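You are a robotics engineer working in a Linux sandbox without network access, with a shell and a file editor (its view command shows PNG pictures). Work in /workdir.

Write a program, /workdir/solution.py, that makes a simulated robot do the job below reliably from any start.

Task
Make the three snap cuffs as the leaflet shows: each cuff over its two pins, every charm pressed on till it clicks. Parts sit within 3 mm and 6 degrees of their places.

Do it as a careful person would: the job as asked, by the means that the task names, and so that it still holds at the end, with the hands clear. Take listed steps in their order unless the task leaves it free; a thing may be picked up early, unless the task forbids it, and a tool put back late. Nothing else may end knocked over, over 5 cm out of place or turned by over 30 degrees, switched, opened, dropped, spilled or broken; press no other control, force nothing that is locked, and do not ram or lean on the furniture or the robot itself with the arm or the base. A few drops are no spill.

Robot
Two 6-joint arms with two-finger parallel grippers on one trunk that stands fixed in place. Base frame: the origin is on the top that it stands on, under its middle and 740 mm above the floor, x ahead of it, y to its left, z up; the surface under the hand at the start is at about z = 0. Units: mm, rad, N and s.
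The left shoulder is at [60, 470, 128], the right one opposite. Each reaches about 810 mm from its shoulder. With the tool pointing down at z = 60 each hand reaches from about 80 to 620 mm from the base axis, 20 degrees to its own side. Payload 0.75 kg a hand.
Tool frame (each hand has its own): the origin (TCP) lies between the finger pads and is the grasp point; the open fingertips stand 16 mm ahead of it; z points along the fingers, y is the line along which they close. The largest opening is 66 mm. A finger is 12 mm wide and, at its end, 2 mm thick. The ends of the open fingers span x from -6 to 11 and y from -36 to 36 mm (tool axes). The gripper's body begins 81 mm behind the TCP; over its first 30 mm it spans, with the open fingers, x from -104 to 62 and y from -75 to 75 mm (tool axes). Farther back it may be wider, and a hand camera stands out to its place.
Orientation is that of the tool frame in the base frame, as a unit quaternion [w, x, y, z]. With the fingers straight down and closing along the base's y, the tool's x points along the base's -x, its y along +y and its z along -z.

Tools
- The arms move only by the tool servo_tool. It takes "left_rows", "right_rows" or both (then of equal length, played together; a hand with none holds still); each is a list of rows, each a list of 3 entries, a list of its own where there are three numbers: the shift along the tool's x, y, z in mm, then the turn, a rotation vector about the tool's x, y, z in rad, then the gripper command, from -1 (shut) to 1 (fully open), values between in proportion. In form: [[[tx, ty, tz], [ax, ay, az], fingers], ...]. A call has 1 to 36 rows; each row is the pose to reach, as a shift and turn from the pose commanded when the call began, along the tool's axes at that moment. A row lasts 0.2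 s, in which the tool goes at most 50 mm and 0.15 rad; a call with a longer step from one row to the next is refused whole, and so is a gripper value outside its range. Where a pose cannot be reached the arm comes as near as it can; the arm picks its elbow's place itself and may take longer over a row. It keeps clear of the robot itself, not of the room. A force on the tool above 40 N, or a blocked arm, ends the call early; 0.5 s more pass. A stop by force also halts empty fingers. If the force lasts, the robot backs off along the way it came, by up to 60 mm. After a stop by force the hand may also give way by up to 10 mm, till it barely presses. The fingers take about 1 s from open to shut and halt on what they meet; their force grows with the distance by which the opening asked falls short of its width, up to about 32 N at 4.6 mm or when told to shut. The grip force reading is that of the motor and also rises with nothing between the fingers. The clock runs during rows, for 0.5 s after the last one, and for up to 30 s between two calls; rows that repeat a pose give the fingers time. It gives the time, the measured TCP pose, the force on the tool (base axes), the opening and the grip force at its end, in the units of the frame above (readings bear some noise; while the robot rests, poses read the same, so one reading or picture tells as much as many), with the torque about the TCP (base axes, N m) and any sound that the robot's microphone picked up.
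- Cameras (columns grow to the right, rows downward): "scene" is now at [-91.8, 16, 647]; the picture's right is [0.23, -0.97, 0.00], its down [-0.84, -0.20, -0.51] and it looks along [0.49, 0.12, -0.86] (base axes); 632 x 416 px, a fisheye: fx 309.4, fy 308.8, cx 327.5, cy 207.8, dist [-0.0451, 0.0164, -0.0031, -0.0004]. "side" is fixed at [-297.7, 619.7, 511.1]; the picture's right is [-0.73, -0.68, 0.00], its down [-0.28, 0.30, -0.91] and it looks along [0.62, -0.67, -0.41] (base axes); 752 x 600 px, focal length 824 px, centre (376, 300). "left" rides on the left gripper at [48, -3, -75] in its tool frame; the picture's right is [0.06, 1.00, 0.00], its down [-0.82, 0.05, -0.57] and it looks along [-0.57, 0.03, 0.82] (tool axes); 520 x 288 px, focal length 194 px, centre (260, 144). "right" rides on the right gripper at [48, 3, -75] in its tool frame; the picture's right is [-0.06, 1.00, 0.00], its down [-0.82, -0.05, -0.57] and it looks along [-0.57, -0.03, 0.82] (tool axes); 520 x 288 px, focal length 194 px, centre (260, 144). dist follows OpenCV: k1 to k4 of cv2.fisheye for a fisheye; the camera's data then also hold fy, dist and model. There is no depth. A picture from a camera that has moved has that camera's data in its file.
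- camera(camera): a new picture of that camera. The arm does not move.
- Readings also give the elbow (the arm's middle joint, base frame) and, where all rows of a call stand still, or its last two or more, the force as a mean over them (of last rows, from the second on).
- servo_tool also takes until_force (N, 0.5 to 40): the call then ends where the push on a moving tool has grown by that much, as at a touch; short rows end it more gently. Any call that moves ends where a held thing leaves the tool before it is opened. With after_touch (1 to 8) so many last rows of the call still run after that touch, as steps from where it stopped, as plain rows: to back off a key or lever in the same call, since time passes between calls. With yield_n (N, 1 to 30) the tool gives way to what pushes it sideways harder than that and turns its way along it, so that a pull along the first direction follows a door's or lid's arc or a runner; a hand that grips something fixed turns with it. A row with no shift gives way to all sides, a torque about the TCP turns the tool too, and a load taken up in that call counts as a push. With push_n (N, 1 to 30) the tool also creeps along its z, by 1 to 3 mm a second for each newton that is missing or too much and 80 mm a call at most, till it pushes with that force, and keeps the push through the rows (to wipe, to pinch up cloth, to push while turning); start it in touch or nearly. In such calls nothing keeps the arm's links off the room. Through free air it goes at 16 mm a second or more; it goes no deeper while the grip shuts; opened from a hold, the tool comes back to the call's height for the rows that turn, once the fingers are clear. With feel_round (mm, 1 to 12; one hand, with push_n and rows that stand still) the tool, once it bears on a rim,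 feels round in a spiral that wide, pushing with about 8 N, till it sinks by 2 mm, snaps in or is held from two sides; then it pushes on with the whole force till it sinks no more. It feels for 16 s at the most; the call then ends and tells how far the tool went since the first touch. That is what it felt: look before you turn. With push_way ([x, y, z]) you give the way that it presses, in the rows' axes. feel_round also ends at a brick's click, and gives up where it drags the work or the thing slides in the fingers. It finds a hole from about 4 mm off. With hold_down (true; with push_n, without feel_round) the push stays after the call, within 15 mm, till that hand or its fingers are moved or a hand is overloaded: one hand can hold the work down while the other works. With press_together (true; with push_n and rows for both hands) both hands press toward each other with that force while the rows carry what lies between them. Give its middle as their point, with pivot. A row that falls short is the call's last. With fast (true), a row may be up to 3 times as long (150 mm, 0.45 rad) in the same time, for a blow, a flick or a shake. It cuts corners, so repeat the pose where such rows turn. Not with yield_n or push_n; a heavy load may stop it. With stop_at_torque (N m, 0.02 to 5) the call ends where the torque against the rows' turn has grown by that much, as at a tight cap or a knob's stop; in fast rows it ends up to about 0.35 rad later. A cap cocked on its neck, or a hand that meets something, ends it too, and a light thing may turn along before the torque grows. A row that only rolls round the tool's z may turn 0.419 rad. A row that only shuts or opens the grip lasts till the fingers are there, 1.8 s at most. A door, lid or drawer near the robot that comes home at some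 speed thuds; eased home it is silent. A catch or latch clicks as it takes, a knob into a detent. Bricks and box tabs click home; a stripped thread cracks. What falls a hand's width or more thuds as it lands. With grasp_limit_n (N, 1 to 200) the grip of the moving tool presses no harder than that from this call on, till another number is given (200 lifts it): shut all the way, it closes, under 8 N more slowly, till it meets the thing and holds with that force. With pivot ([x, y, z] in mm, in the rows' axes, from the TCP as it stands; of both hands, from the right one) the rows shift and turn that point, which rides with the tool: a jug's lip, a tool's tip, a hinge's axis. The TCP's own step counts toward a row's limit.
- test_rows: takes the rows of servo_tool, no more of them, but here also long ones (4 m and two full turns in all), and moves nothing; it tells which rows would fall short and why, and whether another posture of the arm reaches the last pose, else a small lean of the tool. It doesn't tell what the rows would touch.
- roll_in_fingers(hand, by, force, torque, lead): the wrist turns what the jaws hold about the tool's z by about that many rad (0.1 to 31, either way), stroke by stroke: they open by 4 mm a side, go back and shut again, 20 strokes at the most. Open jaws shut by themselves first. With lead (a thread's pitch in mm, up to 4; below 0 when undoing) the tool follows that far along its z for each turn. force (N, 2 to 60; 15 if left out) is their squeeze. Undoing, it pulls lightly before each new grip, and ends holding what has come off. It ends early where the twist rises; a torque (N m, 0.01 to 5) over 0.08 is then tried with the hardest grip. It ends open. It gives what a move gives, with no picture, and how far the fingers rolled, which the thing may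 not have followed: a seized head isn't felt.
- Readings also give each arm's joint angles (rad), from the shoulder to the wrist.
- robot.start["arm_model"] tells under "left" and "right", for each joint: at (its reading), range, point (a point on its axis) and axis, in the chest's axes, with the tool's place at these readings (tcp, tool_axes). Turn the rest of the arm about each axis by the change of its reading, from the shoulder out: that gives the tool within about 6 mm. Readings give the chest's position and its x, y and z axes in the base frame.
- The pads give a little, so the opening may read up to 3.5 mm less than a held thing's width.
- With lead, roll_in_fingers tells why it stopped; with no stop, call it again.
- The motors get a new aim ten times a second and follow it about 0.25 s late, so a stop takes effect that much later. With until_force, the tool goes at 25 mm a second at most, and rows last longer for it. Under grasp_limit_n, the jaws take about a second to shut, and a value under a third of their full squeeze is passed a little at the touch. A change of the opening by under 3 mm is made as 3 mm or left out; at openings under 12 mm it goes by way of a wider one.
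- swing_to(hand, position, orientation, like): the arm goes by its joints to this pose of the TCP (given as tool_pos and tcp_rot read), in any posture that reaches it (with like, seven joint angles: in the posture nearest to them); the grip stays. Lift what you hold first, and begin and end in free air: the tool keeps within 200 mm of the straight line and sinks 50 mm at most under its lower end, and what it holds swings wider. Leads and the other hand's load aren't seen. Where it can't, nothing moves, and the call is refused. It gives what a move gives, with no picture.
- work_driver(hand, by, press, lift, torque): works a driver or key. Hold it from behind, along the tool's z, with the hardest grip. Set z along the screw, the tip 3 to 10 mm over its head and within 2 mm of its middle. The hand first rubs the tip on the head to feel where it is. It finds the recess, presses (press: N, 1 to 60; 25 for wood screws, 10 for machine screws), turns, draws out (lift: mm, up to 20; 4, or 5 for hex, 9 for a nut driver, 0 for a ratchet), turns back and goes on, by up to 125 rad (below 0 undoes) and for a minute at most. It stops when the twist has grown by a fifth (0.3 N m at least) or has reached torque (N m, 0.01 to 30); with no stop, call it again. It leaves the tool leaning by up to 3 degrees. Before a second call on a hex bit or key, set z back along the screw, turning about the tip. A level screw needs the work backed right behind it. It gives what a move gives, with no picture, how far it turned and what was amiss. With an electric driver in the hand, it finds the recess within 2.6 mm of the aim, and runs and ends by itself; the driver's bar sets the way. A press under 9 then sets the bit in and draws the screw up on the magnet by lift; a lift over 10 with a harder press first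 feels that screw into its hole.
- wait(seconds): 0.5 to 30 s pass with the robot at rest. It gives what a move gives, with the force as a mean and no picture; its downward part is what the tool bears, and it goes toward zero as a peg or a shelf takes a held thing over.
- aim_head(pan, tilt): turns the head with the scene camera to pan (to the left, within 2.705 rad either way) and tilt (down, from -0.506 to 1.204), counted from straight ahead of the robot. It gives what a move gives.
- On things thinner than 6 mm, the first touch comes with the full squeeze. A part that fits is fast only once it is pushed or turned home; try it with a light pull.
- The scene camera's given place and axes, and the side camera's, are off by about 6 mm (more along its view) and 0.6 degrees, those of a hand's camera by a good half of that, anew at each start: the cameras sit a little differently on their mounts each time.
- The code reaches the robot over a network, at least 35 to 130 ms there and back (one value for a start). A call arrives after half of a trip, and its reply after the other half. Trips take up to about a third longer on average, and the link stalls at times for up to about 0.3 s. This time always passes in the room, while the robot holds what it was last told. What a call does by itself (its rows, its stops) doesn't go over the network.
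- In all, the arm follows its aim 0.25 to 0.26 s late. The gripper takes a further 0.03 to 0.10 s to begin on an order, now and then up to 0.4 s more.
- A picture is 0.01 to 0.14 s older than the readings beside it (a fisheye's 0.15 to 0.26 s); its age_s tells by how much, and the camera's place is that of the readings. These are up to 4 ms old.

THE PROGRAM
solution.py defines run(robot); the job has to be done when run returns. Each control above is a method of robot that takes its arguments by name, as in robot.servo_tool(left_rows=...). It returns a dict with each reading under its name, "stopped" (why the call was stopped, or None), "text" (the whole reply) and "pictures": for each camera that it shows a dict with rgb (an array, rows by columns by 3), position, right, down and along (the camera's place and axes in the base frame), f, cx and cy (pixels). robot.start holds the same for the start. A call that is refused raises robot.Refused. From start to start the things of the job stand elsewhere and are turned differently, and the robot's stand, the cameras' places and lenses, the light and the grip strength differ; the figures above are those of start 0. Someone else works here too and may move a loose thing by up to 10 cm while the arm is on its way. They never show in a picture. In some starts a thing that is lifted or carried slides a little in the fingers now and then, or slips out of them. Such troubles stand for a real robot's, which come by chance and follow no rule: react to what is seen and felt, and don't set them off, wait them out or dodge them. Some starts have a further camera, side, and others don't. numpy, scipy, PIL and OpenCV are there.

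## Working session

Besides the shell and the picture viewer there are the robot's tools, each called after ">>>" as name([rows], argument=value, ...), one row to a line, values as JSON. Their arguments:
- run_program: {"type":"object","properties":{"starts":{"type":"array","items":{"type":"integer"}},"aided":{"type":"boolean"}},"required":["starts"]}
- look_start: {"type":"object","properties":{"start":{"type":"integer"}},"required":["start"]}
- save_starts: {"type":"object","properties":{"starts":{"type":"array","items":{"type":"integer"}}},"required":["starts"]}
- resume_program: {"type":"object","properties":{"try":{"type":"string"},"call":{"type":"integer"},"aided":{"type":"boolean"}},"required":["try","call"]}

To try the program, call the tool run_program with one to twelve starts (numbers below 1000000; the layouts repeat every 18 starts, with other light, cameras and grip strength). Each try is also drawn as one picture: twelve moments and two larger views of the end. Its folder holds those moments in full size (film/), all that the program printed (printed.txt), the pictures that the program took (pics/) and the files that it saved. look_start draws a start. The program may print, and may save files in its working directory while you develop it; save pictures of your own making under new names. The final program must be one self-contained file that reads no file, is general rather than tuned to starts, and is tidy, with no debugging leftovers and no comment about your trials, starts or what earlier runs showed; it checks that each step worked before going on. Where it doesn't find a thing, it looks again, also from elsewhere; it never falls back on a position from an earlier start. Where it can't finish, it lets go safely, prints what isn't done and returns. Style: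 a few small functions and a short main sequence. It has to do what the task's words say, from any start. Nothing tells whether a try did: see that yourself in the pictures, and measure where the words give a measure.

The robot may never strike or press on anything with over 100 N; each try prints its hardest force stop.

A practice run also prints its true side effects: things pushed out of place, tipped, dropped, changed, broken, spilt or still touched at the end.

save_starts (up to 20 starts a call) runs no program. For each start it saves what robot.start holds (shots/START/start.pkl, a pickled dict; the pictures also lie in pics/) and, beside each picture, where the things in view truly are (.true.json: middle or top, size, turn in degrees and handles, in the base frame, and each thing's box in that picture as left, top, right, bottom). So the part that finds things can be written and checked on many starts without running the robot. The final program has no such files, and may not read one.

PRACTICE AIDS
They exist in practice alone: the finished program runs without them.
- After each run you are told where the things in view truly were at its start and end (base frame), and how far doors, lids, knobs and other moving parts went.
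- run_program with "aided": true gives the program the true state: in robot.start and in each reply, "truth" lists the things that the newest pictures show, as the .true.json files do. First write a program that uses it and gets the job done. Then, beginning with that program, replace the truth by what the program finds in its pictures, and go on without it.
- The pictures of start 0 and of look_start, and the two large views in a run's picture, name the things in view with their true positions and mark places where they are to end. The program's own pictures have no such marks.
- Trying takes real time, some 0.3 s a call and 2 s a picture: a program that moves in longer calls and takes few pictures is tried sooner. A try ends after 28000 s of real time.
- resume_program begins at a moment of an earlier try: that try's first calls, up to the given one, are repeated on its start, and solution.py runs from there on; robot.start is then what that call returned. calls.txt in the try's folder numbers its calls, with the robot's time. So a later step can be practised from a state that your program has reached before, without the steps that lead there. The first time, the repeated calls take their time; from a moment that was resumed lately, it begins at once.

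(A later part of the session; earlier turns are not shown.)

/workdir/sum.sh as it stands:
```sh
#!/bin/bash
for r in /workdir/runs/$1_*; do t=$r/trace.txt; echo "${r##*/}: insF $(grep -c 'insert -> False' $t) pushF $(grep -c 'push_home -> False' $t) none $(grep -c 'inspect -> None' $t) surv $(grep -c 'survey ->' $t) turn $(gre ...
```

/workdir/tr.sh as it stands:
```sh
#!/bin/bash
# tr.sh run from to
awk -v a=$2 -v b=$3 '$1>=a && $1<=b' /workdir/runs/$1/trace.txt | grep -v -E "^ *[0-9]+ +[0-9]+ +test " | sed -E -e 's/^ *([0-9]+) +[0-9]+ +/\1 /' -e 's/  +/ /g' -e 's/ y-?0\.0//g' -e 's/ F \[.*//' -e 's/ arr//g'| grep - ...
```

>>> run_program(starts=[31,36,40,43,45,50,52,41,47,49,58,61], aided=true)

```text
start 31: the program ran to its end; ended at 1080 s after 717 calls; force stops 0; side effects: none; picture: runs/030_start31/film.png
truly, at the start (base frame, mm): brown leather cuff middle [308.0, 223.0, 20.0], turned 13.0 degrees; black leather cuff middle [289.0, 305.0, 20.0], turned 13.0 degrees; beige leather cuff middle [298.0, 264.0, 20.0], turned 13.0 degrees; teal snap charm middle [212.0, 3.0, 7.0], turned 173.0 degrees; yellow snap charm middle [92.0, -245.0, 7.0], turned -117.0 degrees; teal snap charm middle [313.0, -236.0, 15.0], turned -59.0 degrees; red snap charm middle [510.0, -236.0, 7.0], turned -4.0 degrees; white snap charm middle [475.0, -320.0, 7.0], turned -105.0 degrees; white snap charm middle [459.0, -203.0, 7.0], turned 125.0 degrees; red snap charm middle [429.0, 120.0, 7.0], turned -15.0 degrees; purple snap charm middle [108.0, -199.0, 7.0], turned 74.0 degrees; green snap charm middle [332.0, 23.0, 19.0], turned -103.0 degrees; purple snap charm middle [432.0, 26.0, 7.0], turned 96.0 degrees; charm board middle [310.0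, -245.0, 7.0], turned -90.0 degrees; cuff rest middle [298.0, 264.0, 8.0], turned -77.0 degrees; cuff leaflet middle [583.0, 51.0, 133.0], turned -96.0 degrees
truly, at the end (base frame, mm): brown leather cuff middle [351.0, -10.0, 24.0], turned -90.0 degrees; black leather cuff middle [304.0, -10.0, 24.0], turned -90.0 degrees; beige leather cuff middle [258.0, -9.0, 24.0], turned -90.0 degrees; teal snap charm middle [351.0, -44.0, 31.0], turned -139.0 degrees; yellow snap charm middle [351.0, -10.0, 31.0], turned -166.0 degrees; teal snap charm middle [351.0, 24.0, 31.0], turned 35.0 degrees; red snap charm middle [304.0, -61.0, 31.0], turned 19.0 degrees; white snap charm middle [304.0, -27.0, 31.0], turned -72.0 degrees; white snap charm middle [304.0, 7.0, 31.0], turned -162.0 degrees; red snap charm middle [304.0, 41.0, 31.0], turned -33.0 degrees; purple snap charm middle [258.0, -43.0, 31.0], turned 51.0 degrees; green snap charm middle [258.0, -9.0, 31.0], turned -173.0 degrees; purple snap charm middle [258.0, 25.0, 31.0], turned -142.0 degrees; white round bead middle [329.0, 464.0, 15.0], turned 90.0 degrees; blue letter bead middle [291.0, 426.0, 15.0], turned -90.0 degrees; red letter bead middle [291.0, 502.0, 15.0], turned -90.0 degrees
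All three cuffs are made.
calls 717 tests 95 clock 1079.5 cpu 22 snaps 10

start 36: the program ran to its end; ended at 1030 s after 698 calls; force stops 0; side effects: none; picture: runs/030_start36/film.png
truly, at the start (base frame, mm): brown leather cuff middle [356.0, 185.0, 20.0], turned 19.0 degrees; black leather cuff middle [328.0, 265.0, 20.0], turned 19.0 degrees; beige leather cuff middle [342.0, 225.0, 20.0], turned 19.0 degrees; teal snap charm middle [324.0, 4.0, 19.0], turned 10.0 degrees; yellow snap charm middle [164.0, -53.0, 7.0], turned -123.0 degrees; teal snap charm middle [438.0, -206.0, 7.0], turned -95.0 degrees; red snap charm middle [348.0, -277.0, 15.0], turned -75.0 degrees; white snap charm middle [299.0, -130.0, 13.0], turned -133.0 degrees; white snap charm middle [157.0, -115.0, 7.0], turned 87.0 degrees; red snap charm middle [183.0, 37.0, 7.0], turned -165.0 degrees; purple snap charm middle [281.0, 15.0, 19.0], turned 57.0 degrees; green snap charm middle [458.0, -375.0, 7.0], turned 90.0 degrees; purple snap charm middle [321.0, -405.0, 7.0], turned -180.0 degrees; charm board middle [279.0, -251.0, 7.0], turned -96.0 degrees; cuff leaflet middle [576.0, 95.0, 133.0], turned -89.0 degrees; cuff rest middle [342.0, 225.0, 8.0], turned -71.0 degrees
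truly, at the end (base frame, mm): brown leather cuff middle [350.0, -11.0, 24.0], turned -90.0 degrees; black leather cuff middle [304.0, -11.0, 24.0], turned -90.0 degrees; beige leather cuff middle [259.0, -11.0, 24.0], turned -90.0 degrees; teal snap charm middle [350.0, -45.0, 31.0], turned -72.0 degrees; yellow snap charm middle [350.0, -11.0, 31.0], turned -136.0 degrees; teal snap charm middle [350.0, 23.0, 31.0], turned -72.0 degrees; red snap charm middle [304.0, 40.0, 31.0], turned -99.0 degrees; white snap charm middle [304.0, 6.0, 31.0], turned -157.0 degrees; white snap charm middle [304.0, -28.0, 31.0], turned 75.0 degrees; red snap charm middle [304.0, -62.0, 31.0], turned 178.0 degrees; purple snap charm middle [258.0, -45.0, 31.0], turned -23.0 degrees; green snap charm middle [259.0, -11.0, 31.0], turned 144.0 degrees; purple snap charm middle [259.0, 23.0, 31.0], turned -124.0 degrees; teal round bead middle [291.0, 464.0, 15.0], turned 90.0 degrees; white round bead middle [329.0, 464.0, 15.0], turned 90.0 degrees; red letter bead middle [291.0, 502.0, 15.0], turned -90.0 degrees
All three cuffs are made.
calls 698 tests 99 clock 1030.4 cpu 23 snaps 10

start 40: the program ran to its end; ended at 1091 s after 775 calls; force stops 0; side effects: none; picture: runs/030_start40/film.png
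truly, at the start (base frame, mm): brown leather cuff middle [325.0, 171.0, 20.0], turned -16.0 degrees; black leather cuff middle [347.0, 252.0, 20.0], turned -16.0 degrees; beige leather cuff middle [336.0, 212.0, 20.0], turned -16.0 degrees; teal snap charm middle [407.0, -18.0, 7.0], turned -116.0 degrees; yellow snap charm middle [179.0, -102.0, 7.0], turned -38.0 degrees; teal snap charm middle [327.0, -213.0, 7.0], turned -71.0 degrees; red snap charm middle [436.0, -375.0, 7.0], turned 178.0 degrees; white snap charm middle [67.0, -265.0, 7.0], turned -63.0 degrees; white snap charm middle [395.0, -201.0, 7.0], turned 42.0 degrees; red snap charm middle [195.0, 14.0, 7.0], turned -177.0 degrees; purple snap charm middle [383.0, -366.0, 7.0], turned -64.0 degrees; green snap charm middle [265.0, -146.0, 15.0], turned 96.0 degrees; purple snap charm middle [211.0, -15.0, 7.0], turned 48.0 degrees; cuff rest middle [336.0, 212.0, 8.0], turned -106.0 degrees; charm board middle [206.0, -221.0, 7.0], turned -78.0 degrees; cuff leaflet middle [610.0, -87.0, 133.0], turned -96.0 degrees
truly, at the end (base frame, mm): brown leather cuff middle [350.0, -11.0, 24.0], turned -90.0 degrees; black leather cuff middle [306.0, -11.0, 24.0], turned -90.0 degrees; beige leather cuff middle [258.0, -10.0, 24.0], turned -90.0 degrees; teal snap charm middle [350.0, 23.0, 31.0], turned -105.0 degrees; yellow snap charm middle [350.0, -11.0, 31.0], turned -46.0 degrees; teal snap charm middle [350.0, -45.0, 31.0], turned -54.0 degrees; red snap charm middle [306.0, 40.0, 31.0], turned -130.0 degrees; white snap charm middle [306.0, -28.0, 31.0], turned -103.0 degrees; white snap charm middle [306.0, 6.0, 31.0], turned 34.0 degrees; red snap charm middle [306.0, -62.0, 31.0],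 turned -171.0 degrees; purple snap charm middle [258.0, -44.0, 31.0], turned -37.0 degrees; green snap charm middle [258.0, -10.0, 31.0], turned 86.0 degrees; purple snap charm middle [258.0, 24.0, 31.0], turned -66.0 degrees; blue letter bead middle [291.0, 426.0, 15.0], turned -90.0 degrees; red letter bead middle [291.0, 502.0, 15.0], turned -90.0 degrees; purple letter bead middle [253.0, 464.0, 15.0], turned -90.0 degrees
Trouble: a charm is no longer where it was seen
All three cuffs are made.
calls 775 tests 109 clock 1091.1 cpu 26 snaps 10

start 43: the program ran to its end; ended at 1003 s after 669 calls; force stops 0; side effects: none; picture: runs/030_start43/film.png
truly, at the start (base frame, mm): brown leather cuff middle [297.0, 181.0, 20.0], turned -20.0 degrees; black leather cuff middle [325.0, 260.0, 20.0], turned -20.0 degrees; beige leather cuff middle [311.0, 220.0, 20.0], turned -20.0 degrees; teal snap charm middle [323.0, -370.0, 7.0], turned -2.0 degrees; yellow snap charm middle [490.0, -306.0, 7.0], turned 83.0 degrees; teal snap charm middle [103.0, 24.0, 7.0], turned 53.0 degrees; red snap charm middle [325.0, -138.0, 7.0], turned 134.0 degrees; white snap charm middle [437.0, -116.0, 7.0], turned -18.0 degrees; white snap charm middle [179.0, -78.0, 7.0], turned -70.0 degrees; red snap charm middle [67.0, -132.0, 7.0], turned 48.0 degrees; purple snap charm middle [416.0, 76.0, 7.0], turned 118.0 degrees; green snap charm middle [429.0, -196.0, 7.0], turned -11.0 degrees; purple snap charm middle [460.0, 10.0, 7.0], turned -74.0 degrees; cuff rest middle [311.0, 220.0, 8.0], turned -110.0 degrees; charm board middle [328.0, -250.0, 7.0], turned -86.0 degrees; cuff leaflet middle [625.0, 11.0, 133.0], turned -80.0 degrees
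truly, at the end (base frame, mm): brown leather cuff middle [350.0, -11.0, 24.0], turned -90.0 degrees; black leather cuff middle [305.0, -10.0, 24.0], turned -90.0 degrees; beige leather cuff middle [259.0, -9.0, 24.0], turned -90.0 degrees; teal snap charm middle [350.0, 23.0, 31.0], turned 49.0 degrees; yellow snap charm middle [350.0, -11.0, 31.0], turned 121.0 degrees; teal snap charm middle [350.0, -45.0, 31.0], turned 143.0 degrees; red snap charm middle [305.0, 41.0, 31.0], turned 83.0 degrees; white snap charm middle [305.0, 7.0, 31.0], turned 18.0 degrees; white snap charm middle [305.0, -27.0, 31.0], turned -51.0 degrees; red snap charm middle [305.0, -61.0, 31.0], turned -43.0 degrees; purple snap charm middle [259.0, 25.0, 31.0], turned 99.0 degrees; green snap charm middle [259.0, -9.0, 31.0], turned 22.0 degrees; purple snap charm middle [258.0, -43.0, 31.0], turned -69.0 degrees; white round bead middle [329.0, 464.0, 15.0], turned 90.0 degrees; teal round bead middle [291.0, 464.0, 15.0], turned 90.0 degrees; black round bead middle [329.0, 502.0, 15.0], turned 90.0 degrees
Trouble: the beige cuff is not over its pins
All three cuffs are made.
calls 669 tests 83 clock 1002.5 cpu 25 snaps 10

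start 45: the program ran to its end; ended at 1460 s after 1002 calls; force stops 0; side effects: none; picture: runs/030_start45/film.png
truly, at the start (base frame, mm): brown leather cuff middle [292.0, 197.0, 20.0], turned -5.0 degrees; black leather cuff middle [299.0, 280.0, 20.0], turned -5.0 degrees; beige leather cuff middle [296.0, 238.0, 20.0], turned -5.0 degrees; teal snap charm middle [425.0, -6.0, 7.0], turned -48.0 degrees; yellow snap charm middle [158.0, -124.0, 7.0], turned 122.0 degrees; teal snap charm middle [498.0, -161.0, 7.0], turned 83.0 degrees; red snap charm middle [288.0, -156.0, 7.0], turned 77.0 degrees; white snap charm middle [216.0, 66.0, 7.0], turned -157.0 degrees; white snap charm middle [401.0, -111.0, 7.0], turned -19.0 degrees; red snap charm middle [370.0, 14.0, 19.0], turned 138.0 degrees; purple snap charm middle [424.0, -261.0, 7.0], turned 38.0 degrees; green snap charm middle [160.0, -307.0, 7.0], turned 132.0 degrees; purple snap charm middle [173.0, -358.0, 7.0], turned 168.0 degrees; charm board middle [310.0, -245.0, 7.0], turned -90.0 degrees; cuff rest middle [296.0, 238.0, 8.0], turned -95.0 degrees; cuff leaflet middle [588.0, 112.0, 133.0], turned -80.0 degrees
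truly, at the end (base frame, mm): brown leather cuff middle [351.0, -11.0, 24.0], turned -90.0 degrees; black leather cuff middle [305.0, -10.0, 24.0], turned -90.0 degrees; beige leather cuff middle [259.0, -11.0, 24.0], turned -90.0 degrees; teal snap charm middle [351.0, -45.0, 31.0], turned -44.0 degrees; yellow snap charm middle [351.0, -11.0, 31.0], turned 120.0 degrees; teal snap charm middle [351.0, 23.0, 31.0], turned 153.0 degrees; red snap charm middle [305.0, 41.0, 31.0], turned -101.0 degrees; white snap charm middle [305.0, -27.0, 31.0], turned 145.0 degrees; white snap charm middle [305.0, 7.0, 31.0], turned -12.0 degrees; red snap charm middle [305.0, -61.0, 31.0], turned 52.0 degrees; purple snap charm middle [258.0, -45.0, 31.0], turned 78.0 degrees; green snap charm middle [259.0, -11.0, 31.0], turned 172.0 degrees; purple snap charm middle [259.0, 23.0, 31.0], turned -157.0 degrees; teal round bead middle [291.0, 464.0, 15.0], turned 90.0 degrees; red letter bead middle [291.0, 502.0, 15.0], turned -90.0 degrees; white round bead middle [329.0, 464.0, 15.0], turned 90.0 degrees
All three cuffs are made.
calls 1002 tests 156 clock 1459.7 cpu 36 snaps 10

start 50: the program ran to its end; ended at 1087 s after 715 calls; force stops 0; side effects: none; picture: runs/030_start50/film.png
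truly, at the start (base frame, mm): brown leather cuff middle [228.0, 192.0, 20.0], turned -10.0 degrees; black leather cuff middle [243.0, 275.0, 20.0], turned -10.0 degrees; beige leather cuff middle [236.0, 233.0, 20.0], turned -10.0 degrees; teal snap charm middle [431.0, -355.0, 7.0], turned 50.0 degrees; yellow snap charm middle [178.0, -234.0, 7.0], turned -46.0 degrees; teal snap charm middle [397.0, -129.0, 7.0], turned 69.0 degrees; red snap charm middle [177.0, -125.0, 7.0], turned 101.0 degrees; white snap charm middle [469.0, -209.0, 7.0], turned -106.0 degrees; white snap charm middle [308.0, -225.0, 18.0], turned 38.0 degrees; red snap charm middle [255.0, -236.0, 15.0], turned -165.0 degrees; purple snap charm middle [481.0, -254.0, 7.0], turned 10.0 degrees; green snap charm middle [148.0, -305.0, 7.0], turned 109.0 degrees; purple snap charm middle [326.0, -389.0, 7.0], turned 92.0 degrees; black round bead middle [367.0, 502.0, 15.0], turned 90.0 degrees; pink letter bead middle [367.0, 426.0, 15.0], turned -90.0 degrees; white round bead middle [329.0, 464.0, 15.0], turned 90.0 degrees
truly, at the end (base frame, mm): brown leather cuff middle [350.0, -11.0, 24.0], turned -90.0 degrees; black leather cuff middle [304.0, -11.0, 24.0], turned -90.0 degrees; beige leather cuff middle [260.0, -9.0, 24.0], turned -90.0 degrees; teal snap charm middle [350.0, 23.0, 31.0], turned 116.0 degrees; yellow snap charm middle [350.0, -11.0, 31.0], turned -21.0 degrees; teal snap charm middle [350.0, -45.0, 31.0], turned 95.0 degrees; red snap charm middle [304.0, -62.0, 31.0], turned 104.0 degrees; white snap charm middle [304.0, 6.0, 31.0], turned -88.0 degrees; white snap charm middle [304.0, -28.0, 31.0], turned 77.0 degrees; red snap charm middle [304.0, 40.0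, 31.0], turned -93.0 degrees; purple snap charm middle [260.0, 25.0, 31.0], turned 83.0 degrees; green snap charm middle [260.0, -9.0, 31.0], turned 113.0 degrees; purple snap charm middle [260.0, -43.0, 31.0], turned 140.0 degrees; blue letter bead middle [291.0, 426.0, 15.0], turned -90.0 degrees; green letter bead middle [253.0, 426.0, 15.0], turned -90.0 degrees; pink letter bead middle [367.0, 426.0, 15.0], turned -90.0 degrees
Trouble: the beige cuff is not over its pins
Trouble: the beige cuff is not over its pins
All three cuffs are made.
calls 715 tests 98 clock 1087.0 cpu 29 snaps 10

start 52: the program ran to its end; ended at 831 s after 574 calls; force stops 0; side effects: none; picture: runs/030_start52/film.png
truly, at the start (base frame, mm): brown leather cuff middle [274.0, 135.0, 20.0], turned -4.0 degrees; black leather cuff middle [280.0, 219.0, 20.0], turned -4.0 degrees; beige leather cuff middle [277.0, 177.0, 20.0], turned -4.0 degrees; teal snap charm middle [305.0, -404.0, 7.0], turned 52.0 degrees; yellow snap charm middle [330.0, -183.0, 7.0], turned 7.0 degrees; teal snap charm middle [135.0, -88.0, 7.0], turned 99.0 degrees; red snap charm middle [531.0, -260.0, 7.0], turned 68.0 degrees; white snap charm middle [123.0, -273.0, 7.0], turned 65.0 degrees; white snap charm middle [399.0, -75.0, 7.0], turned -124.0 degrees; red snap charm middle [337.0, -141.0, 7.0], turned -33.0 degrees; purple snap charm middle [332.0, -380.0, 7.0], turned -140.0 degrees; green snap charm middle [391.0, -191.0, 7.0], turned -45.0 degrees; purple snap charm middle [67.0, -329.0, 7.0], turned -150.0 degrees; black round bead middle [317.0, 452.0, 15.0], turned 90.0 degrees; pen leaflet middle [539.0, 600.0, 133.0], turned -90.0 degrees; black round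 bead middle [279.0, 452.0, 15.0], turned 90.0 degrees
truly, at the end (base frame, mm): brown leather cuff middle [302.0, -60.0, 24.0], turned -90.0 degrees; black leather cuff middle [256.0, -60.0, 24.0], turned -90.0 degrees; beige leather cuff middle [210.0, -59.0, 24.0], turned -90.0 degrees; teal snap charm middle [302.0, -26.0, 31.0], turned 102.0 degrees; yellow snap charm middle [302.0, -60.0, 31.0], turned -43.0 degrees; teal snap charm middle [302.0, -94.0, 31.0], turned 46.0 degrees; red snap charm middle [256.0, -9.0, 31.0], turned 111.0 degrees; white snap charm middle [256.0, -77.0, 31.0], turned 55.0 degrees; white snap charm middle [256.0, -43.0, 31.0], turned -108.0 degrees; red snap charm middle [256.0, -111.0, 31.0], turned 23.0 degrees; purple snap charm middle [210.0, -25.0, 31.0], turned 86.0 degrees; green snap charm middle [210.0, -59.0, 31.0], turned -8.0 degrees; purple snap charm middle [210.0, -93.0, 31.0], turned 70.0 degrees; red letter bead middle [241.0, 452.0, 15.0], turned -90.0 degrees; purple letter bead middle [203.0, 414.0, 15.0], turned -90.0 degrees; pink letter bead middle [317.0, 376.0, 15.0], turned -90.0 degrees
All three cuffs are made.
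calls 574 tests 103 clock 830.7 cpu 21 snaps 10

start 41: the program ran to its end; ended at 1109 s after 748 calls; force stops 0; side effects: none; picture: runs/030_start41/film.png
truly, at the start (base frame, mm): brown leather cuff middle [241.0, 123.0, 20.0], turned 19.0 degrees; black leather cuff middle [214.0, 203.0, 20.0], turned 19.0 degrees; beige leather cuff middle [228.0, 163.0, 20.0], turned 19.0 degrees; teal snap charm middle [232.0, -33.0, 19.0], turned -32.0 degrees; yellow snap charm middle [405.0, -97.0, 7.0], turned -145.0 degrees; teal snap charm middle [301.0, -419.0, 7.0], turned 37.0 degrees; red snap charm middle [95.0, -158.0, 7.0], turned -46.0 degrees; white snap charm middle [98.0, -78.0, 7.0], turned 60.0 degrees; white snap charm middle [388.0, 68.0, 7.0], turned 15.0 degrees; red snap charm middle [144.0, -87.0, 7.0], turned 132.0 degrees; purple snap charm middle [234.0, -426.0, 7.0], turned -155.0 degrees; green snap charm middle [282.0, -146.0, 19.0], turned 1.0 degrees; purple snap charm middle [215.0, -472.0, 7.0], turned 2.0 degrees; black round bead middle [317.0, 452.0, 15.0], turned 90.0 degrees; black round bead middle [279.0, 452.0, 15.0], turned 90.0 degrees; pen leaflet middle [538.0, 600.0, 133.0], turned -90.0 degrees
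truly, at the end (base frame, mm): brown leather cuff middle [301.0, -61.0, 24.0], turned -90.0 degrees; black leather cuff middle [255.0, -61.0, 24.0], turned -90.0 degrees; beige leather cuff middle [210.0, -59.0, 24.0], turned -90.0 degrees; teal snap charm middle [301.0, -95.0, 31.0], turned 15.0 degrees; yellow snap charm middle [301.0, -61.0, 31.0], turned -105.0 degrees; teal snap charm middle [301.0, -27.0, 31.0], turned 87.0 degrees; red snap charm middle [255.0, -112.0, 31.0], turned -101.0 degrees; white snap charm middle [255.0, -78.0, 31.0], turned -10.0 degrees; white snap charm middle [255.0, -44.0, 31.0], turned 3.0 degrees; red snap charm middle [255.0, -10.0, 31.0], turned 91.0 degrees; purple snap charm middle [210.0, -93.0, 31.0], turned -99.0 degrees; green snap charm middle [210.0, -59.0, 31.0], turned 82.0 degrees; purple snap charm middle [210.0, -25.0, 31.0], turned 78.0 degrees; black round bead middle [317.0, 452.0, 15.0], turned 90.0 degrees; black round bead middle [279.0, 452.0, 15.0], turned 90.0 degrees; white round bead middle [279.0, 414.0, 15.0], turned 90.0 degrees
All three cuffs are made.
calls 748 tests 123 clock 1108.5 cpu 27 snaps 10

start 47: the program ran to its end; ended at 908 s after 600 calls; force stops 0; side effects: none; picture: runs/030_start47/film.png
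truly, at the start (base frame, mm): brown leather cuff middle [310.0, 207.0, 20.0], turned 10.0 degrees; black leather cuff middle [295.0, 289.0, 20.0], turned 10.0 degrees; beige leather cuff middle [302.0, 248.0, 20.0], turned 10.0 degrees; teal snap charm middle [354.0, -331.0, 7.0], turned 133.0 degrees; yellow snap charm middle [214.0, -88.0, 7.0], turned -137.0 degrees; teal snap charm middle [408.0, -105.0, 7.0], turned -104.0 degrees; red snap charm middle [330.0, -29.0, 19.0], turned 137.0 degrees; white snap charm middle [147.0, -94.0, 7.0], turned -24.0 degrees; white snap charm middle [414.0, 29.0, 7.0], turned -143.0 degrees; red snap charm middle [118.0, -146.0, 7.0], turned 173.0 degrees; purple snap charm middle [275.0, -249.0, 15.0], turned -81.0 degrees; green snap charm middle [182.0, -177.0, 7.0], turned 44.0 degrees; purple snap charm middle [154.0, -309.0, 7.0], turned -56.0 degrees; cuff rest middle [302.0, 248.0, 8.0], turned -80.0 degrees; charm board middle [306.0, -235.0, 7.0], turned -86.0 degrees; cuff leaflet middle [603.0, -114.0, 133.0], turned -92.0 degrees
truly, at the end (base frame, mm): brown leather cuff middle [350.0, -11.0, 24.0], turned -90.0 degrees; black leather cuff middle [304.0, -10.0, 24.0], turned -90.0 degrees; beige leather cuff middle [259.0, -10.0, 24.0], turned -90.0 degrees; teal snap charm middle [350.0, -45.0, 31.0], turned 162.0 degrees; yellow snap charm middle [350.0, -11.0, 31.0], turned -88.0 degrees; teal snap charm middle [350.0, 23.0, 31.0], turned -91.0 degrees; red snap charm middle [304.0, -61.0, 31.0], turned 72.0 degrees; white snap charm middle [304.0, -27.0, 31.0], turned -11.0 degrees; white snap charm middle [304.0, 7.0, 31.0], turned -134.0 degrees; red snap charm middle [304.0, 41.0, 31.0], turned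 127.0 degrees; purple snap charm middle [259.0, 24.0, 31.0], turned -62.0 degrees; green snap charm middle [259.0, -10.0, 31.0], turned 43.0 degrees; purple snap charm middle [259.0, -44.0, 31.0], turned -54.0 degrees; white round bead middle [329.0, 464.0, 15.0], turned 90.0 degrees; teal round bead middle [291.0, 464.0, 15.0], turned 90.0 degrees; black round bead middle [329.0, 502.0, 15.0], turned 90.0 degrees
All three cuffs are made.
calls 600 tests 80 clock 908.3 cpu 21 snaps 10

start 49: the program ran to its end; ended at 1128 s after 739 calls; force stops 0; side effects: none; picture: runs/030_start49/film.png
truly, at the start (base frame, mm): brown leather cuff middle [308.0, 223.0, 20.0], turned 13.0 degrees; black leather cuff middle [289.0, 305.0, 20.0], turned 13.0 degrees; beige leather cuff middle [298.0, 264.0, 20.0], turned 13.0 degrees; teal snap charm middle [212.0, 3.0, 7.0], turned 173.0 degrees; yellow snap charm middle [92.0, -245.0, 7.0], turned -117.0 degrees; teal snap charm middle [313.0, -236.0, 15.0], turned -59.0 degrees; red snap charm middle [510.0, -236.0, 7.0], turned -4.0 degrees; white snap charm middle [475.0, -320.0, 7.0], turned -105.0 degrees; white snap charm middle [459.0, -203.0, 7.0], turned 125.0 degrees; red snap charm middle [429.0, 120.0, 7.0], turned -15.0 degrees; purple snap charm middle [108.0, -199.0, 7.0], turned 74.0 degrees; green snap charm middle [332.0, 23.0, 19.0], turned -103.0 degrees; purple snap charm middle [432.0, 26.0, 7.0], turned 96.0 degrees; cuff rest middle [298.0, 264.0, 8.0], turned -77.0 degrees; cuff leaflet middle [583.0, 51.0, 133.0], turned -96.0 degrees; charm board middle [310.0, -245.0, 7.0], turned -90.0 degrees
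truly, at the end (base frame, mm): brown leather cuff middle [351.0, -11.0, 24.0], turned -90.0 degrees; black leather cuff middle [304.0, -9.0, 24.0], turned -90.0 degrees; beige leather cuff middle [259.0, -11.0, 24.0], turned -90.0 degrees; teal snap charm middle [351.0, -45.0, 31.0], turned -162.0 degrees; yellow snap charm middle [351.0, -11.0, 31.0], turned -168.0 degrees; teal snap charm middle [351.0, 23.0, 31.0], turned 14.0 degrees; red snap charm middle [304.0, -60.0, 31.0], turned 26.0 degrees; white snap charm middle [304.0, -26.0, 31.0], turned -69.0 degrees; white snap charm middle [305.0, 8.0, 31.0], turned -163.0 degrees; red snap charm middle [305.0, 42.0, 31.0], turned -32.0 degrees; purple snap charm middle [259.0, -45.0, 31.0], turned 49.0 degrees; green snap charm middle [259.0, -11.0, 31.0], turned -40.0 degrees; purple snap charm middle [259.0, 23.0, 31.0], turned 121.0 degrees; red letter bead middle [291.0, 502.0, 15.0], turned -90.0 degrees; blue letter bead middle [291.0, 426.0, 15.0], turned -90.0 degrees; purple letter bead middle [253.0, 464.0, 15.0], turned -90.0 degrees
All three cuffs are made.
calls 739 tests 110 clock 1127.6 cpu 26 snaps 10

start 58: the program ran to its end; ended at 877 s after 605 calls; force stops 0; side effects: none; picture: runs/030_start58/film.png
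truly, at the start (base frame, mm): brown leather cuff middle [324.0, 172.0, 20.0], turned -16.0 degrees; black leather cuff middle [347.0, 252.0, 20.0], turned -16.0 degrees; beige leather cuff middle [336.0, 212.0, 20.0], turned -16.0 degrees; teal snap charm middle [407.0, -18.0, 7.0], turned -116.0 degrees; yellow snap charm middle [179.0, -102.0, 7.0], turned -38.0 degrees; teal snap charm middle [328.0, -213.0, 7.0], turned -71.0 degrees; red snap charm middle [436.0, -374.0, 7.0], turned 178.0 degrees; white snap charm middle [68.0, -265.0, 7.0], turned -63.0 degrees; white snap charm middle [395.0, -201.0, 7.0], turned 42.0 degrees; red snap charm middle [195.0, 14.0, 7.0], turned -177.0 degrees; purple snap charm middle [384.0, -366.0, 7.0], turned -64.0 degrees; green snap charm middle [265.0, -146.0, 15.0], turned 96.0 degrees; purple snap charm middle [211.0, -15.0, 7.0], turned 48.0 degrees; cuff rest middle [336.0, 212.0, 8.0], turned -106.0 degrees; charm board middle [206.0, -221.0, 7.0], turned -78.0 degrees; orange letter bead middle [329.0, 388.0, 15.0], turned -90.0 degrees
truly, at the end (base frame, mm): brown leather cuff middle [350.0, -11.0, 24.0], turned -90.0 degrees; black leather cuff middle [304.0, -11.0, 24.0], turned -90.0 degrees; beige leather cuff middle [258.0, -10.0, 24.0], turned -90.0 degrees; teal snap charm middle [350.0, 23.0, 31.0], turned -108.0 degrees; yellow snap charm middle [350.0, -11.0, 31.0], turned -51.0 degrees; teal snap charm middle [350.0, -45.0, 31.0], turned -56.0 degrees; red snap charm middle [304.0, 40.0, 31.0], turned -131.0 degrees; white snap charm middle [304.0, 6.0, 31.0], turned 66.0 degrees; red snap charm middle [304.0, -62.0, 31.0], turned 167.0 degrees; purple snap charm middle [259.0, -44.0, 31.0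], turned -14.0 degrees; green snap charm middle [258.0, -10.0, 31.0], turned 89.0 degrees; purple snap charm middle [258.0, 24.0, 31.0], turned -55.0 degrees; red letter bead middle [291.0, 502.0, 15.0], turned -90.0 degrees; purple letter bead middle [253.0, 464.0, 15.0], turned -90.0 degrees; blue letter bead middle [291.0, 426.0, 15.0], turned -90.0 degrees; green letter bead middle [253.0, 426.0, 15.0], turned -90.0 degrees
All three cuffs are made.
calls 605 tests 78 clock 877.4 cpu 21 snaps 10

start 61: the program ran to its end; ended at 1230 s after 842 calls; force stops 0; side effects: none; picture: runs/030_start61/film.png
truly, at the start (base frame, mm): brown leather cuff middle [297.0, 181.0, 20.0], turned -20.0 degrees; black leather cuff middle [325.0, 260.0, 20.0], turned -20.0 degrees; beige leather cuff middle [311.0, 220.0, 20.0], turned -20.0 degrees; teal snap charm middle [323.0, -370.0, 7.0], turned -2.0 degrees; yellow snap charm middle [490.0, -306.0, 7.0], turned 83.0 degrees; teal snap charm middle [103.0, 24.0, 7.0], turned 53.0 degrees; red snap charm middle [325.0, -138.0, 7.0], turned 134.0 degrees; white snap charm middle [437.0, -116.0, 7.0], turned -18.0 degrees; white snap charm middle [179.0, -78.0, 7.0], turned -70.0 degrees; red snap charm middle [67.0, -132.0, 7.0], turned 48.0 degrees; purple snap charm middle [416.0, 76.0, 7.0], turned 118.0 degrees; green snap charm middle [429.0, -196.0, 7.0], turned -11.0 degrees; purple snap charm middle [460.0, 10.0, 7.0], turned -74.0 degrees; cuff rest middle [311.0, 220.0, 8.0], turned -110.0 degrees; charm board middle [328.0, -250.0, 7.0], turned -86.0 degrees; cuff leaflet middle [625.0, 11.0, 133.0], turned -80.0 degrees
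truly, at the end (base frame, mm): brown leather cuff middle [351.0, -9.0, 24.0], turned -90.0 degrees; black leather cuff middle [304.0, -11.0, 24.0], turned -90.0 degrees; beige leather cuff middle [260.0, -10.0, 24.0], turned -90.0 degrees; teal snap charm middle [351.0, 25.0, 31.0], turned 43.0 degrees; yellow snap charm middle [351.0, -9.0, 31.0], turned 122.0 degrees; teal snap charm middle [351.0, -43.0, 31.0], turned 122.0 degrees; red snap charm middle [320.0, -136.0, 7.0], turned 129.0 degrees; white snap charm middle [304.0, 6.0, 31.0], turned 1.0 degrees; white snap charm middle [304.0, -28.0, 31.0], turned -76.0 degrees; red snap charm middle [304.0, -62.0, 31.0], turned -47.0 degrees; purple snap charm middle [260.0, 24.0, 31.0], turned 101.0 degrees; green snap charm middle [260.0, -10.0, 31.0], turned -39.0 degrees; purple snap charm middle [260.0, -44.0, 31.0], turned -61.0 degrees; teal round bead middle [291.0, 464.0, 15.0], turned 90.0 degrees; white round bead middle [329.0, 464.0, 15.0], turned 90.0 degrees; red letter bead middle [291.0, 502.0, 15.0], turned -90.0 degrees
Trouble: a charm could not be gripped
Trouble: a thing slipped out of the right hand
Trouble: a charm could not be gripped
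Trouble: a charm could not be gripped
Not done: the red charm on the black cuff
calls 842 tests 106 clock 1229.8 cpu 27 snaps 9
```

```bash
cd /workdir; ./sum.sh 030; n=$(grep "set_charm  black 3" runs/030_start61/trace.txt | head -1 | awk '{print $1}'); ./tr.sh 030_start61 $n $((n+175)) "park|spot|survey|grip -> 32|inspect \[|T\(300.0 -?470|rim|settle" 135 | head -70
```

```text
030_start31: insF 4 pushF 0 none 0 surv 1 turn 0 stage 2 missgrip 0 oor 0 stop 0; 
030_start36: insF 0 pushF 0 none 3 surv 1 turn 0 stage 4 missgrip 0 oor 0 stop 0; 
030_start40: insF 2 pushF 0 none 2 surv 2 turn 1 stage 5 missgrip 0 oor 0 stop 0; 
030_start41: insF 0 pushF 0 none 17 surv 2 turn 0 stage 2 missgrip 0 oor 0 stop 0; 
030_start43: insF 0 pushF 0 none 0 surv 2 turn 1 stage 3 missgrip 0 oor 0 stop 0; 
030_start45: insF 5 pushF 0 none 14 surv 2 turn 2 stage 3 missgrip 0 oor 0 stop 0; 
030_start47: insF 0 pushF 0 none 0 surv 1 turn 0 stage 2 missgrip 0 oor 0 stop 0; 
030_start49: insF 2 pushF 0 none 14 surv 2 turn 0 stage 2 missgrip 0 oor 0 stop 0; 
030_start50: insF 1 pushF 0 none 0 surv 3 turn 0 stage 4 missgrip 0 oor 0 stop 0; 
030_start52: insF 0 pushF 0 none 0 surv 1 turn 1 stage 1 missgrip 0 oor 0 stop 0; 
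030_start58: insF 0 pushF 0 none 0 surv 1 turn 1 stage 2 missgrip 0 oor 0 stop 0; 
030_start61: insF 4 pushF 0 none 0 surv 4 turn 1 stage 1 missgrip 0 oor 0 stop 1; 
490 insert -> True
490 set_charm black 3
490 fetch red
492 approach -> R yaw 50 (0) lean 0
499 inspect -> Charm(red T(334.4 -130.7 9.5 y-0.5 t22) n3) TRUE red [325.0, -138.0, 7.0] t23
499 fetch -> Charm(red T(334.4 -130.7 9.5 y-0.5 t22) n3)
499 pick Charm(red T(334.4 -130.7 9.5 y-0.5 t22) n3) 
501 approach -> R yaw 81 (30) lean 0
502 close_on R T(334.4 -130.7 9.5 y-0.5 t22)
506 move T(332.8 -130.6 4.7 y-98.8 t0) miss [-1.2 -1.8 -2.2 -0.5 0.3 0. ]
515 move T(333.2 -129.9 27.2 y-98.6 t0) miss [ 1.3 1.2 4.8 0.7 -0.3 -0.1]
517 move T(336.1 -130.5 30.8 y-173.8 t0) miss [1.7 1.4 5.9 0.3 0. 0.4]
517 approach -> R yaw 6 (-45) lean 0
518 close_on R T(334.4 -130.7 9.5 y-0.5 t22)
522 move T(333.4 -131.2 4.8 y-173.8 t0) miss [-0.5 -1.9 -7.9 -0.5 0.2 -0.2]
523 pick !! Ungrippable('a charm could not be gripped')
523 set_charm !! Ungrippable('a charm could not be gripped')
523 let_go 
528 set_charm black 3
528 fetch red
530 move T(342.6 -130.9 57.0 y-129.8 t0) miss [-4. 2.4 -0.2 0.7 0.3 -0.1]
530 approach -> R yaw 50 (0) lean 0
537 inspect -> Charm(red T(334.4 -131.0 9.5 y-0.6 t22) n3) TRUE red [325.0, -138.0, 7.0] t23
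537 fetch -> Charm(red T(334.4 -131.0 9.5 y-0.6 t22) n3)
537 pick Charm(red T(334.4 -131.0 9.5 y-0.6 t22) n3) 
539 approach -> R yaw 81 (30) lean 0
540 close_on R T(334.4 -131.0 9.5 y-0.6 t22)
545 move T(332.9 -130.5 4.8 y-98.8 t0) miss [-0.3 -1.2 -2. -0.3 0.2 -0.2]
554 grip -> 0 16.90
554 close_on -> T(1.4 -1.3 -2.0 y-98.0 t23)
555 >> STOP stopped in row 4 (right hand): the held thing left the tool; the commanded pose is now the measured one
555 pick !! Trouble('a thing slipped out of the right hand')
555 set_charm !! Trouble('a thing slipped out of the right hand')
555 let_go 
561 set_charm black 3
561 fetch red
563 approach -> R yaw 52 (0) lean 0
570 inspect -> Charm(red T(328.2 -129.6 9.5 t0) n3) TRUE red [320.0, -136.0, 7.0] t0
570 fetch -> Charm(red T(328.2 -129.6 9.5 t0) n3)
570 pick Charm(red T(328.2 -129.6 9.5 t0) n3) 
572 approach -> R yaw 82 (30) lean -12
573 close_on R T(328.2 -129.6 9.5 t0)
579 move T(327.9 -128.8 4.5 y-98.2 t12) miss [-1. -0.6 -3.5 -0.3 0.2 0.1]
588 move T(328.9 -128.3 27.9 y-98.3 t12) miss [ 1.3 1.9 5.4 0.5 -0.5 0.1]
590 move T(326.9 -131.3 30.6 y-128.2 t12) miss [ 1.2 0.4 4.3 0.4 -0.1 0.1]
590 approach -> R yaw 52 (0) lean -12
591 close_on R T(328.2 -129.6 9.5 t0)
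594 move T(328.5 -128.7 4.5 y-128.2 t12) miss [ 0.1 -0.1 -8.2 -0.5 0.5 -0.2]
595 move T(328.4 -128.6 32.8 y-128.0 t13) miss [ 0.9 1.8 3.4 0.5 -0.3 0.3]
595 pick !! Ungrippable('a charm could not be gripped')
595 set_charm !! Ungrippable('a charm could not be gripped')
595 let_go 
600 set_charm black 3
600 fetch red
602 move T(336.5 -130.9 57.0 y-129.2 t0) miss [-1.3 5. 2.3 0.8 -0.4 0.2]
602 approach -> R yaw 51 (0) lean 0
609 inspect -> Charm(red T(328.3 -129.7 9.5 t0) n3) TRUE red [320.0, -136.0, 7.0] t0
609 fetch -> Charm(red T(328.3 -129.7 9.5 t0) n3)
609 pick Charm(red T(328.3 -129.7 9.5 t0) n3) 
611 approach -> R yaw 82 (30) lean -12
612 close_on R T(328.3 -129.7 9.5 t0)
619 move T(327.5 -128.8 4.5 y-98.2 t12) miss [-0.9 -1.6 -3.5 -0.4 0.3 0.1]
625 move T(327.5 -128.8 4.5 y-98.2 t12) miss [-0.9 -2.1 -3.5 -0.3 0.2 0. ]
626 move T(327.5 -128.8 4.5 y-98.2 t12) miss [-1.1 -2.2 -3.5 -0.3 0.2 0.1]
627 move T(327.5 -128.8 4.5 y-98.2 t12) miss [-1.1 -2.2 -3.5 -0.4 0.1 -0.2]
628 move T(328.7 -126.6 28.0 y-98.0 t12) miss [ 1.5 1.7 3.5 0.5 -0.4 -0. ]
630 move T(327.0 -131.4 30.6 y-128.2 t12) miss [ 1.5 -0.6 4.9 0.6 -0.4 -0.1]
630 approach -> R yaw 52 (0) lean -12
631 close_on R T(328.3 -129.7 9.5 t0)
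635 move T(328.6 -128.8 4.5 y-128.2 t12) miss [-0.2 0.1 -8.4 -0.4 0.6 0. ]
```

```bash
cd /workdir; ls; wc -l src/*.py; cat src/f_table.py
```

```text
__pycache__
cal7.pkl
cal7b.pkl
charms7.pkl
dev.py
ds.py
e1.py
e2.py
e3.py
e4.py
e5.py
e6.py
e7.py
e8.py
e9.py
ed.py
jig7.pkl
jig7b.pkl
lib0.py
load.py
mk
mkcharms.py
mkset.py
mkt.py
mont.py
mount.pkl
mounts7.pkl
pics
pk.py
replay.py
runs
set2.pkl
shots
solution.py
src
src_old1
src_old2
src_old3
start0
sum.sh
t.py
tr.sh
v
vis.py
zoom.py
   62 src/a_base.py
  216 src/b_vision.py
  233 src/c_arm.py
   64 src/d_calibrate.py
   97 src/dbg.py
  125 src/e_charmvision.py
  135 src/f_table.py
   77 src/g_cuffs.py
  276 src/h_charms.py
   56 src/i_main.py
   14 src/x1.py
   12 src/x2.py
   10 src/x3.py
   27 src/x4.py
   47 src/x5.py
   57 src/x6.py
   13 src/x7.py
   22 src/x8.py
   12 src/x9.py
 1555 total


# ---------------------------------------------------------------- the table

LEANS = (0, -12, -24, 15, 30, -36, 39, -46)


class Charm:
    """A charm, or a patch of the scene that may be one."""

    def __init__(self, frame, colour=None, views=(), tone=np.zeros(3), doubt=0):
        self.frame, self.point, self.colour, self.views, self.tone, self.doubt = frame, frame[:3, 3], colour, views, tone, doubt

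    def unlikeness(self, colour):
        if self.colour is not None:
            return -9 if self.colour == colour else 0 if self.colour in ("upside down", "on edge") else 9
        hue = self.tone - self.tone.mean()
        if colour == "white":
            return self.doubt + norm(hue) - 0.5 * self.tone.mean()
        return self.doubt + norm(np.cross(hue, unit(HUES[colour]))) - hue @ unit(HUES[colour])


class Table:
    """What has been seen on the table, and the two hands that work on it."""

    def __init__(self, robot):
        self.robot, self.jig, self.leaflet, self.scene = robot, None, None, None
        self.hands = [Hand(robot, side, self) for side in ("right", "left")]
        self.cuffs, self.laid, self.charms, self.blanks, self.socket = {}, [], [], [], np.zeros(3)

    def survey(self, pan=0.0):
        """Picture the whole table with both arms out of the way, and list what may be charms."""
        for hand in self.hands:
            hand.park()
        self.robot.aim_head(pan=pan, tilt=1.05)
        self.robot.wait(seconds=0.5)
        picture = self.robot.camera(camera="scene")["pictures"]["scene"]
        self.scene = View(picture, camera_pose(picture))
        top = Map(self.scene, 10)
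        jig, score = top.find_jig()
        if self.jig is None:
            if score < 0.6:
                raise Trouble("the jig was not found")
            self.jig, self.leaflet = jig, Map(self.scene, 0).find_leaflet(jig)[0]
        for colour in CUFFS:
            cuff, score = (seat(self.jig, colour), 1) if colour in self.laid else Map(self.scene, 21).find_cuff(colour)
            self.cuffs.pop(colour, None)
            if score > 0.4:
                self.cuffs[colour] = pose([*cuff[:2, 3], 20 if colour in self.laid else 16], cuff)
        self.charms, tabs, eye = [], apply(self.jig, [[0, 126, 12], [0, -126, 12]]), self.scene.camera[:3, 3]
        for point, tone, score in zip(*top.blobs(0.28)):
            on_cuff = eye + (point - eye) * (eye[2] - 30) / (eye[2] - 10)
            if self.is_free(point) and self.is_free(on_cuff) and all(norm((point - blank)[:2]) > 6 for blank in self.blanks):
                doubt = 2 * max(0.42 - score, 0) + 0.4 * (norm(tabs - point, axis=1).min() < 12 or bool(self.laid) and self.on_jig(point, 10))
                self.charms.append(Charm(pose(point), tone=tone, doubt=doubt))

    def sweep(self):
        """Search the table piece by piece with the hands' cameras; yields each piece with a view that shows it."""
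        pieces = np.array([[x, y, RIM] for y in range(-490, 200, 40) for x in range(60, 600, 40) if self.in_bounds([x, y, 0])])
        while len(pieces):
            distances = norm(pieces[:, None] - pieces, axis=-1)
            aim = np.argmax((distances < 130).sum(1))
            shown = distances[aim] == 0
            try:
                hand = self.approach(pieces[aim], LEANS, lambda R: [pose(pieces[aim], R) @ pose([0, 0, -120])])[0]
                hand.grip(66)
                view = hand.look()
                corners = view.project(pieces[:, None] + circle(0, 30, 0, 8)[:, 0])
                shown |= (norm(pieces - view.camera[:3, 3], axis=1) < 280) & (sample(view.free, corners).min(1) > 0.5)
                yield from ((piece, view) for piece in pieces[shown])
            except Unreachable:
                pass
            pieces = pieces[~shown]

    def in_bounds(self, point):
        """Whether a point is on the open table, in reach."""
        into = apply(inv(self.leaflet), point)
        return (not (into[0] > -12 and abs(into[1]) < 240) and 35 < point[0] < 600 and -530 < point[1] < 200
                and norm(point[:2]) > 65 and norm(np.subtract(point[:2], [60, -470])) > 100)

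    def is_free(self, point):
        """Whether a loose charm can lie at the point: in bounds, and on no socket but the one in hand."""
        for colour, cuff in self.cuffs.items():
            x, y, _ = apply(inv(cuff), point)
            if np.hypot(x - sockets(colour), y).min() < (11 if colour in self.laid else 20) and norm((point - self.socket)[:2]) > 12:
                return False
        return self.in_bounds(point)

    def on_jig(self, points, margin):
        return (abs(apply(inv(self.jig), points)[..., :2]) < np.add([70, 115], margin)).all(-1)

    def height(self, points):
        """Height of the jig and its cuffs under the points."""
        x, y = np.moveaxis(abs(apply(inv(self.jig), points)[..., :2]), -1, 0)
        ridge = (np.minimum(x, abs(x - 46)) < (14 if self.laid else 12)) & (y < 105)
        return np.where(ridge, 26 if self.laid else 20, 12 * self.on_jig(points, 1))

    def clear(self, body, margin=0):
        """Whether points of a hand's body are clear of all that stands on the table."""
        if self.jig is None:
            return True
        into = apply(inv(self.leaflet), body)
        at_leaflet = (into[:, 0] > 0.2 * into[:, 2] - 15 - margin) & (abs(into[:, 1]) < 240)
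        return (body[:, 2] > margin + 22 + 20 * self.on_jig(body, 25)).all() and not at_leaflet.any()

    def bare_places(self, hand):
        """Places with nothing around them, the handiest first."""
        top = Map(self.scene, 0)
        cost = 8000 * np.maximum(top.clutter() - 0.025, 0) + np.hypot(top.x - 230, top.y - (100 if hand.sign > 0 else -190))
        for x, y, _ in [charm.point for charm in self.charms] + self.blanks:
            cost += 500 * (np.hypot(top.x - x, top.y - y) < 50)
        while cost.min() < 400:
            place = np.array([top.x.flat[cost.argmin()], top.y.flat[cost.argmin()], 0.0])
            cost += 500 * (np.hypot(top.x - place[0], top.y - place[1]) < 30)
            if self.in_bounds(place):
                yield place

    def approach(self, point, leans, poses, cost=lambda hand, yaw, lean: 0, hands=None):
        """Take a hand to the first of poses(R), in the handiest orientation R that reaches them all."""
        options = []
        for hand, turn, lean in itertools.product(hands or self.hands, range(-135, 136, 15), leans):
            yaw = hand.bearing(point) + turn
            effort = abs(turn) / 250 + abs(lean) / 80 + 0.3 * hand.parked + norm(point - hand.chain.points[0]) / 500
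            options.append((effort + cost(hand, yaw, lean), hand, yaw, lean))
        for _, hand, yaw, lean in sorted(options, key=lambda option: option[0]):
            if self.take(hand, poses(downward(yaw, lean))):
                return hand, yaw, lean
        raise Unreachable(f"no hand reaches {point.round()}")

    def take(self, hand, goals):
        """Take a hand to the first pose, with the other one out of the way, if it reaches them all."""
        if not all(hand.fits(goal) for goal in goals):
            return False
        self.hands[hand is self.hands[0]].park()
        return hand.travel(*goals)
```

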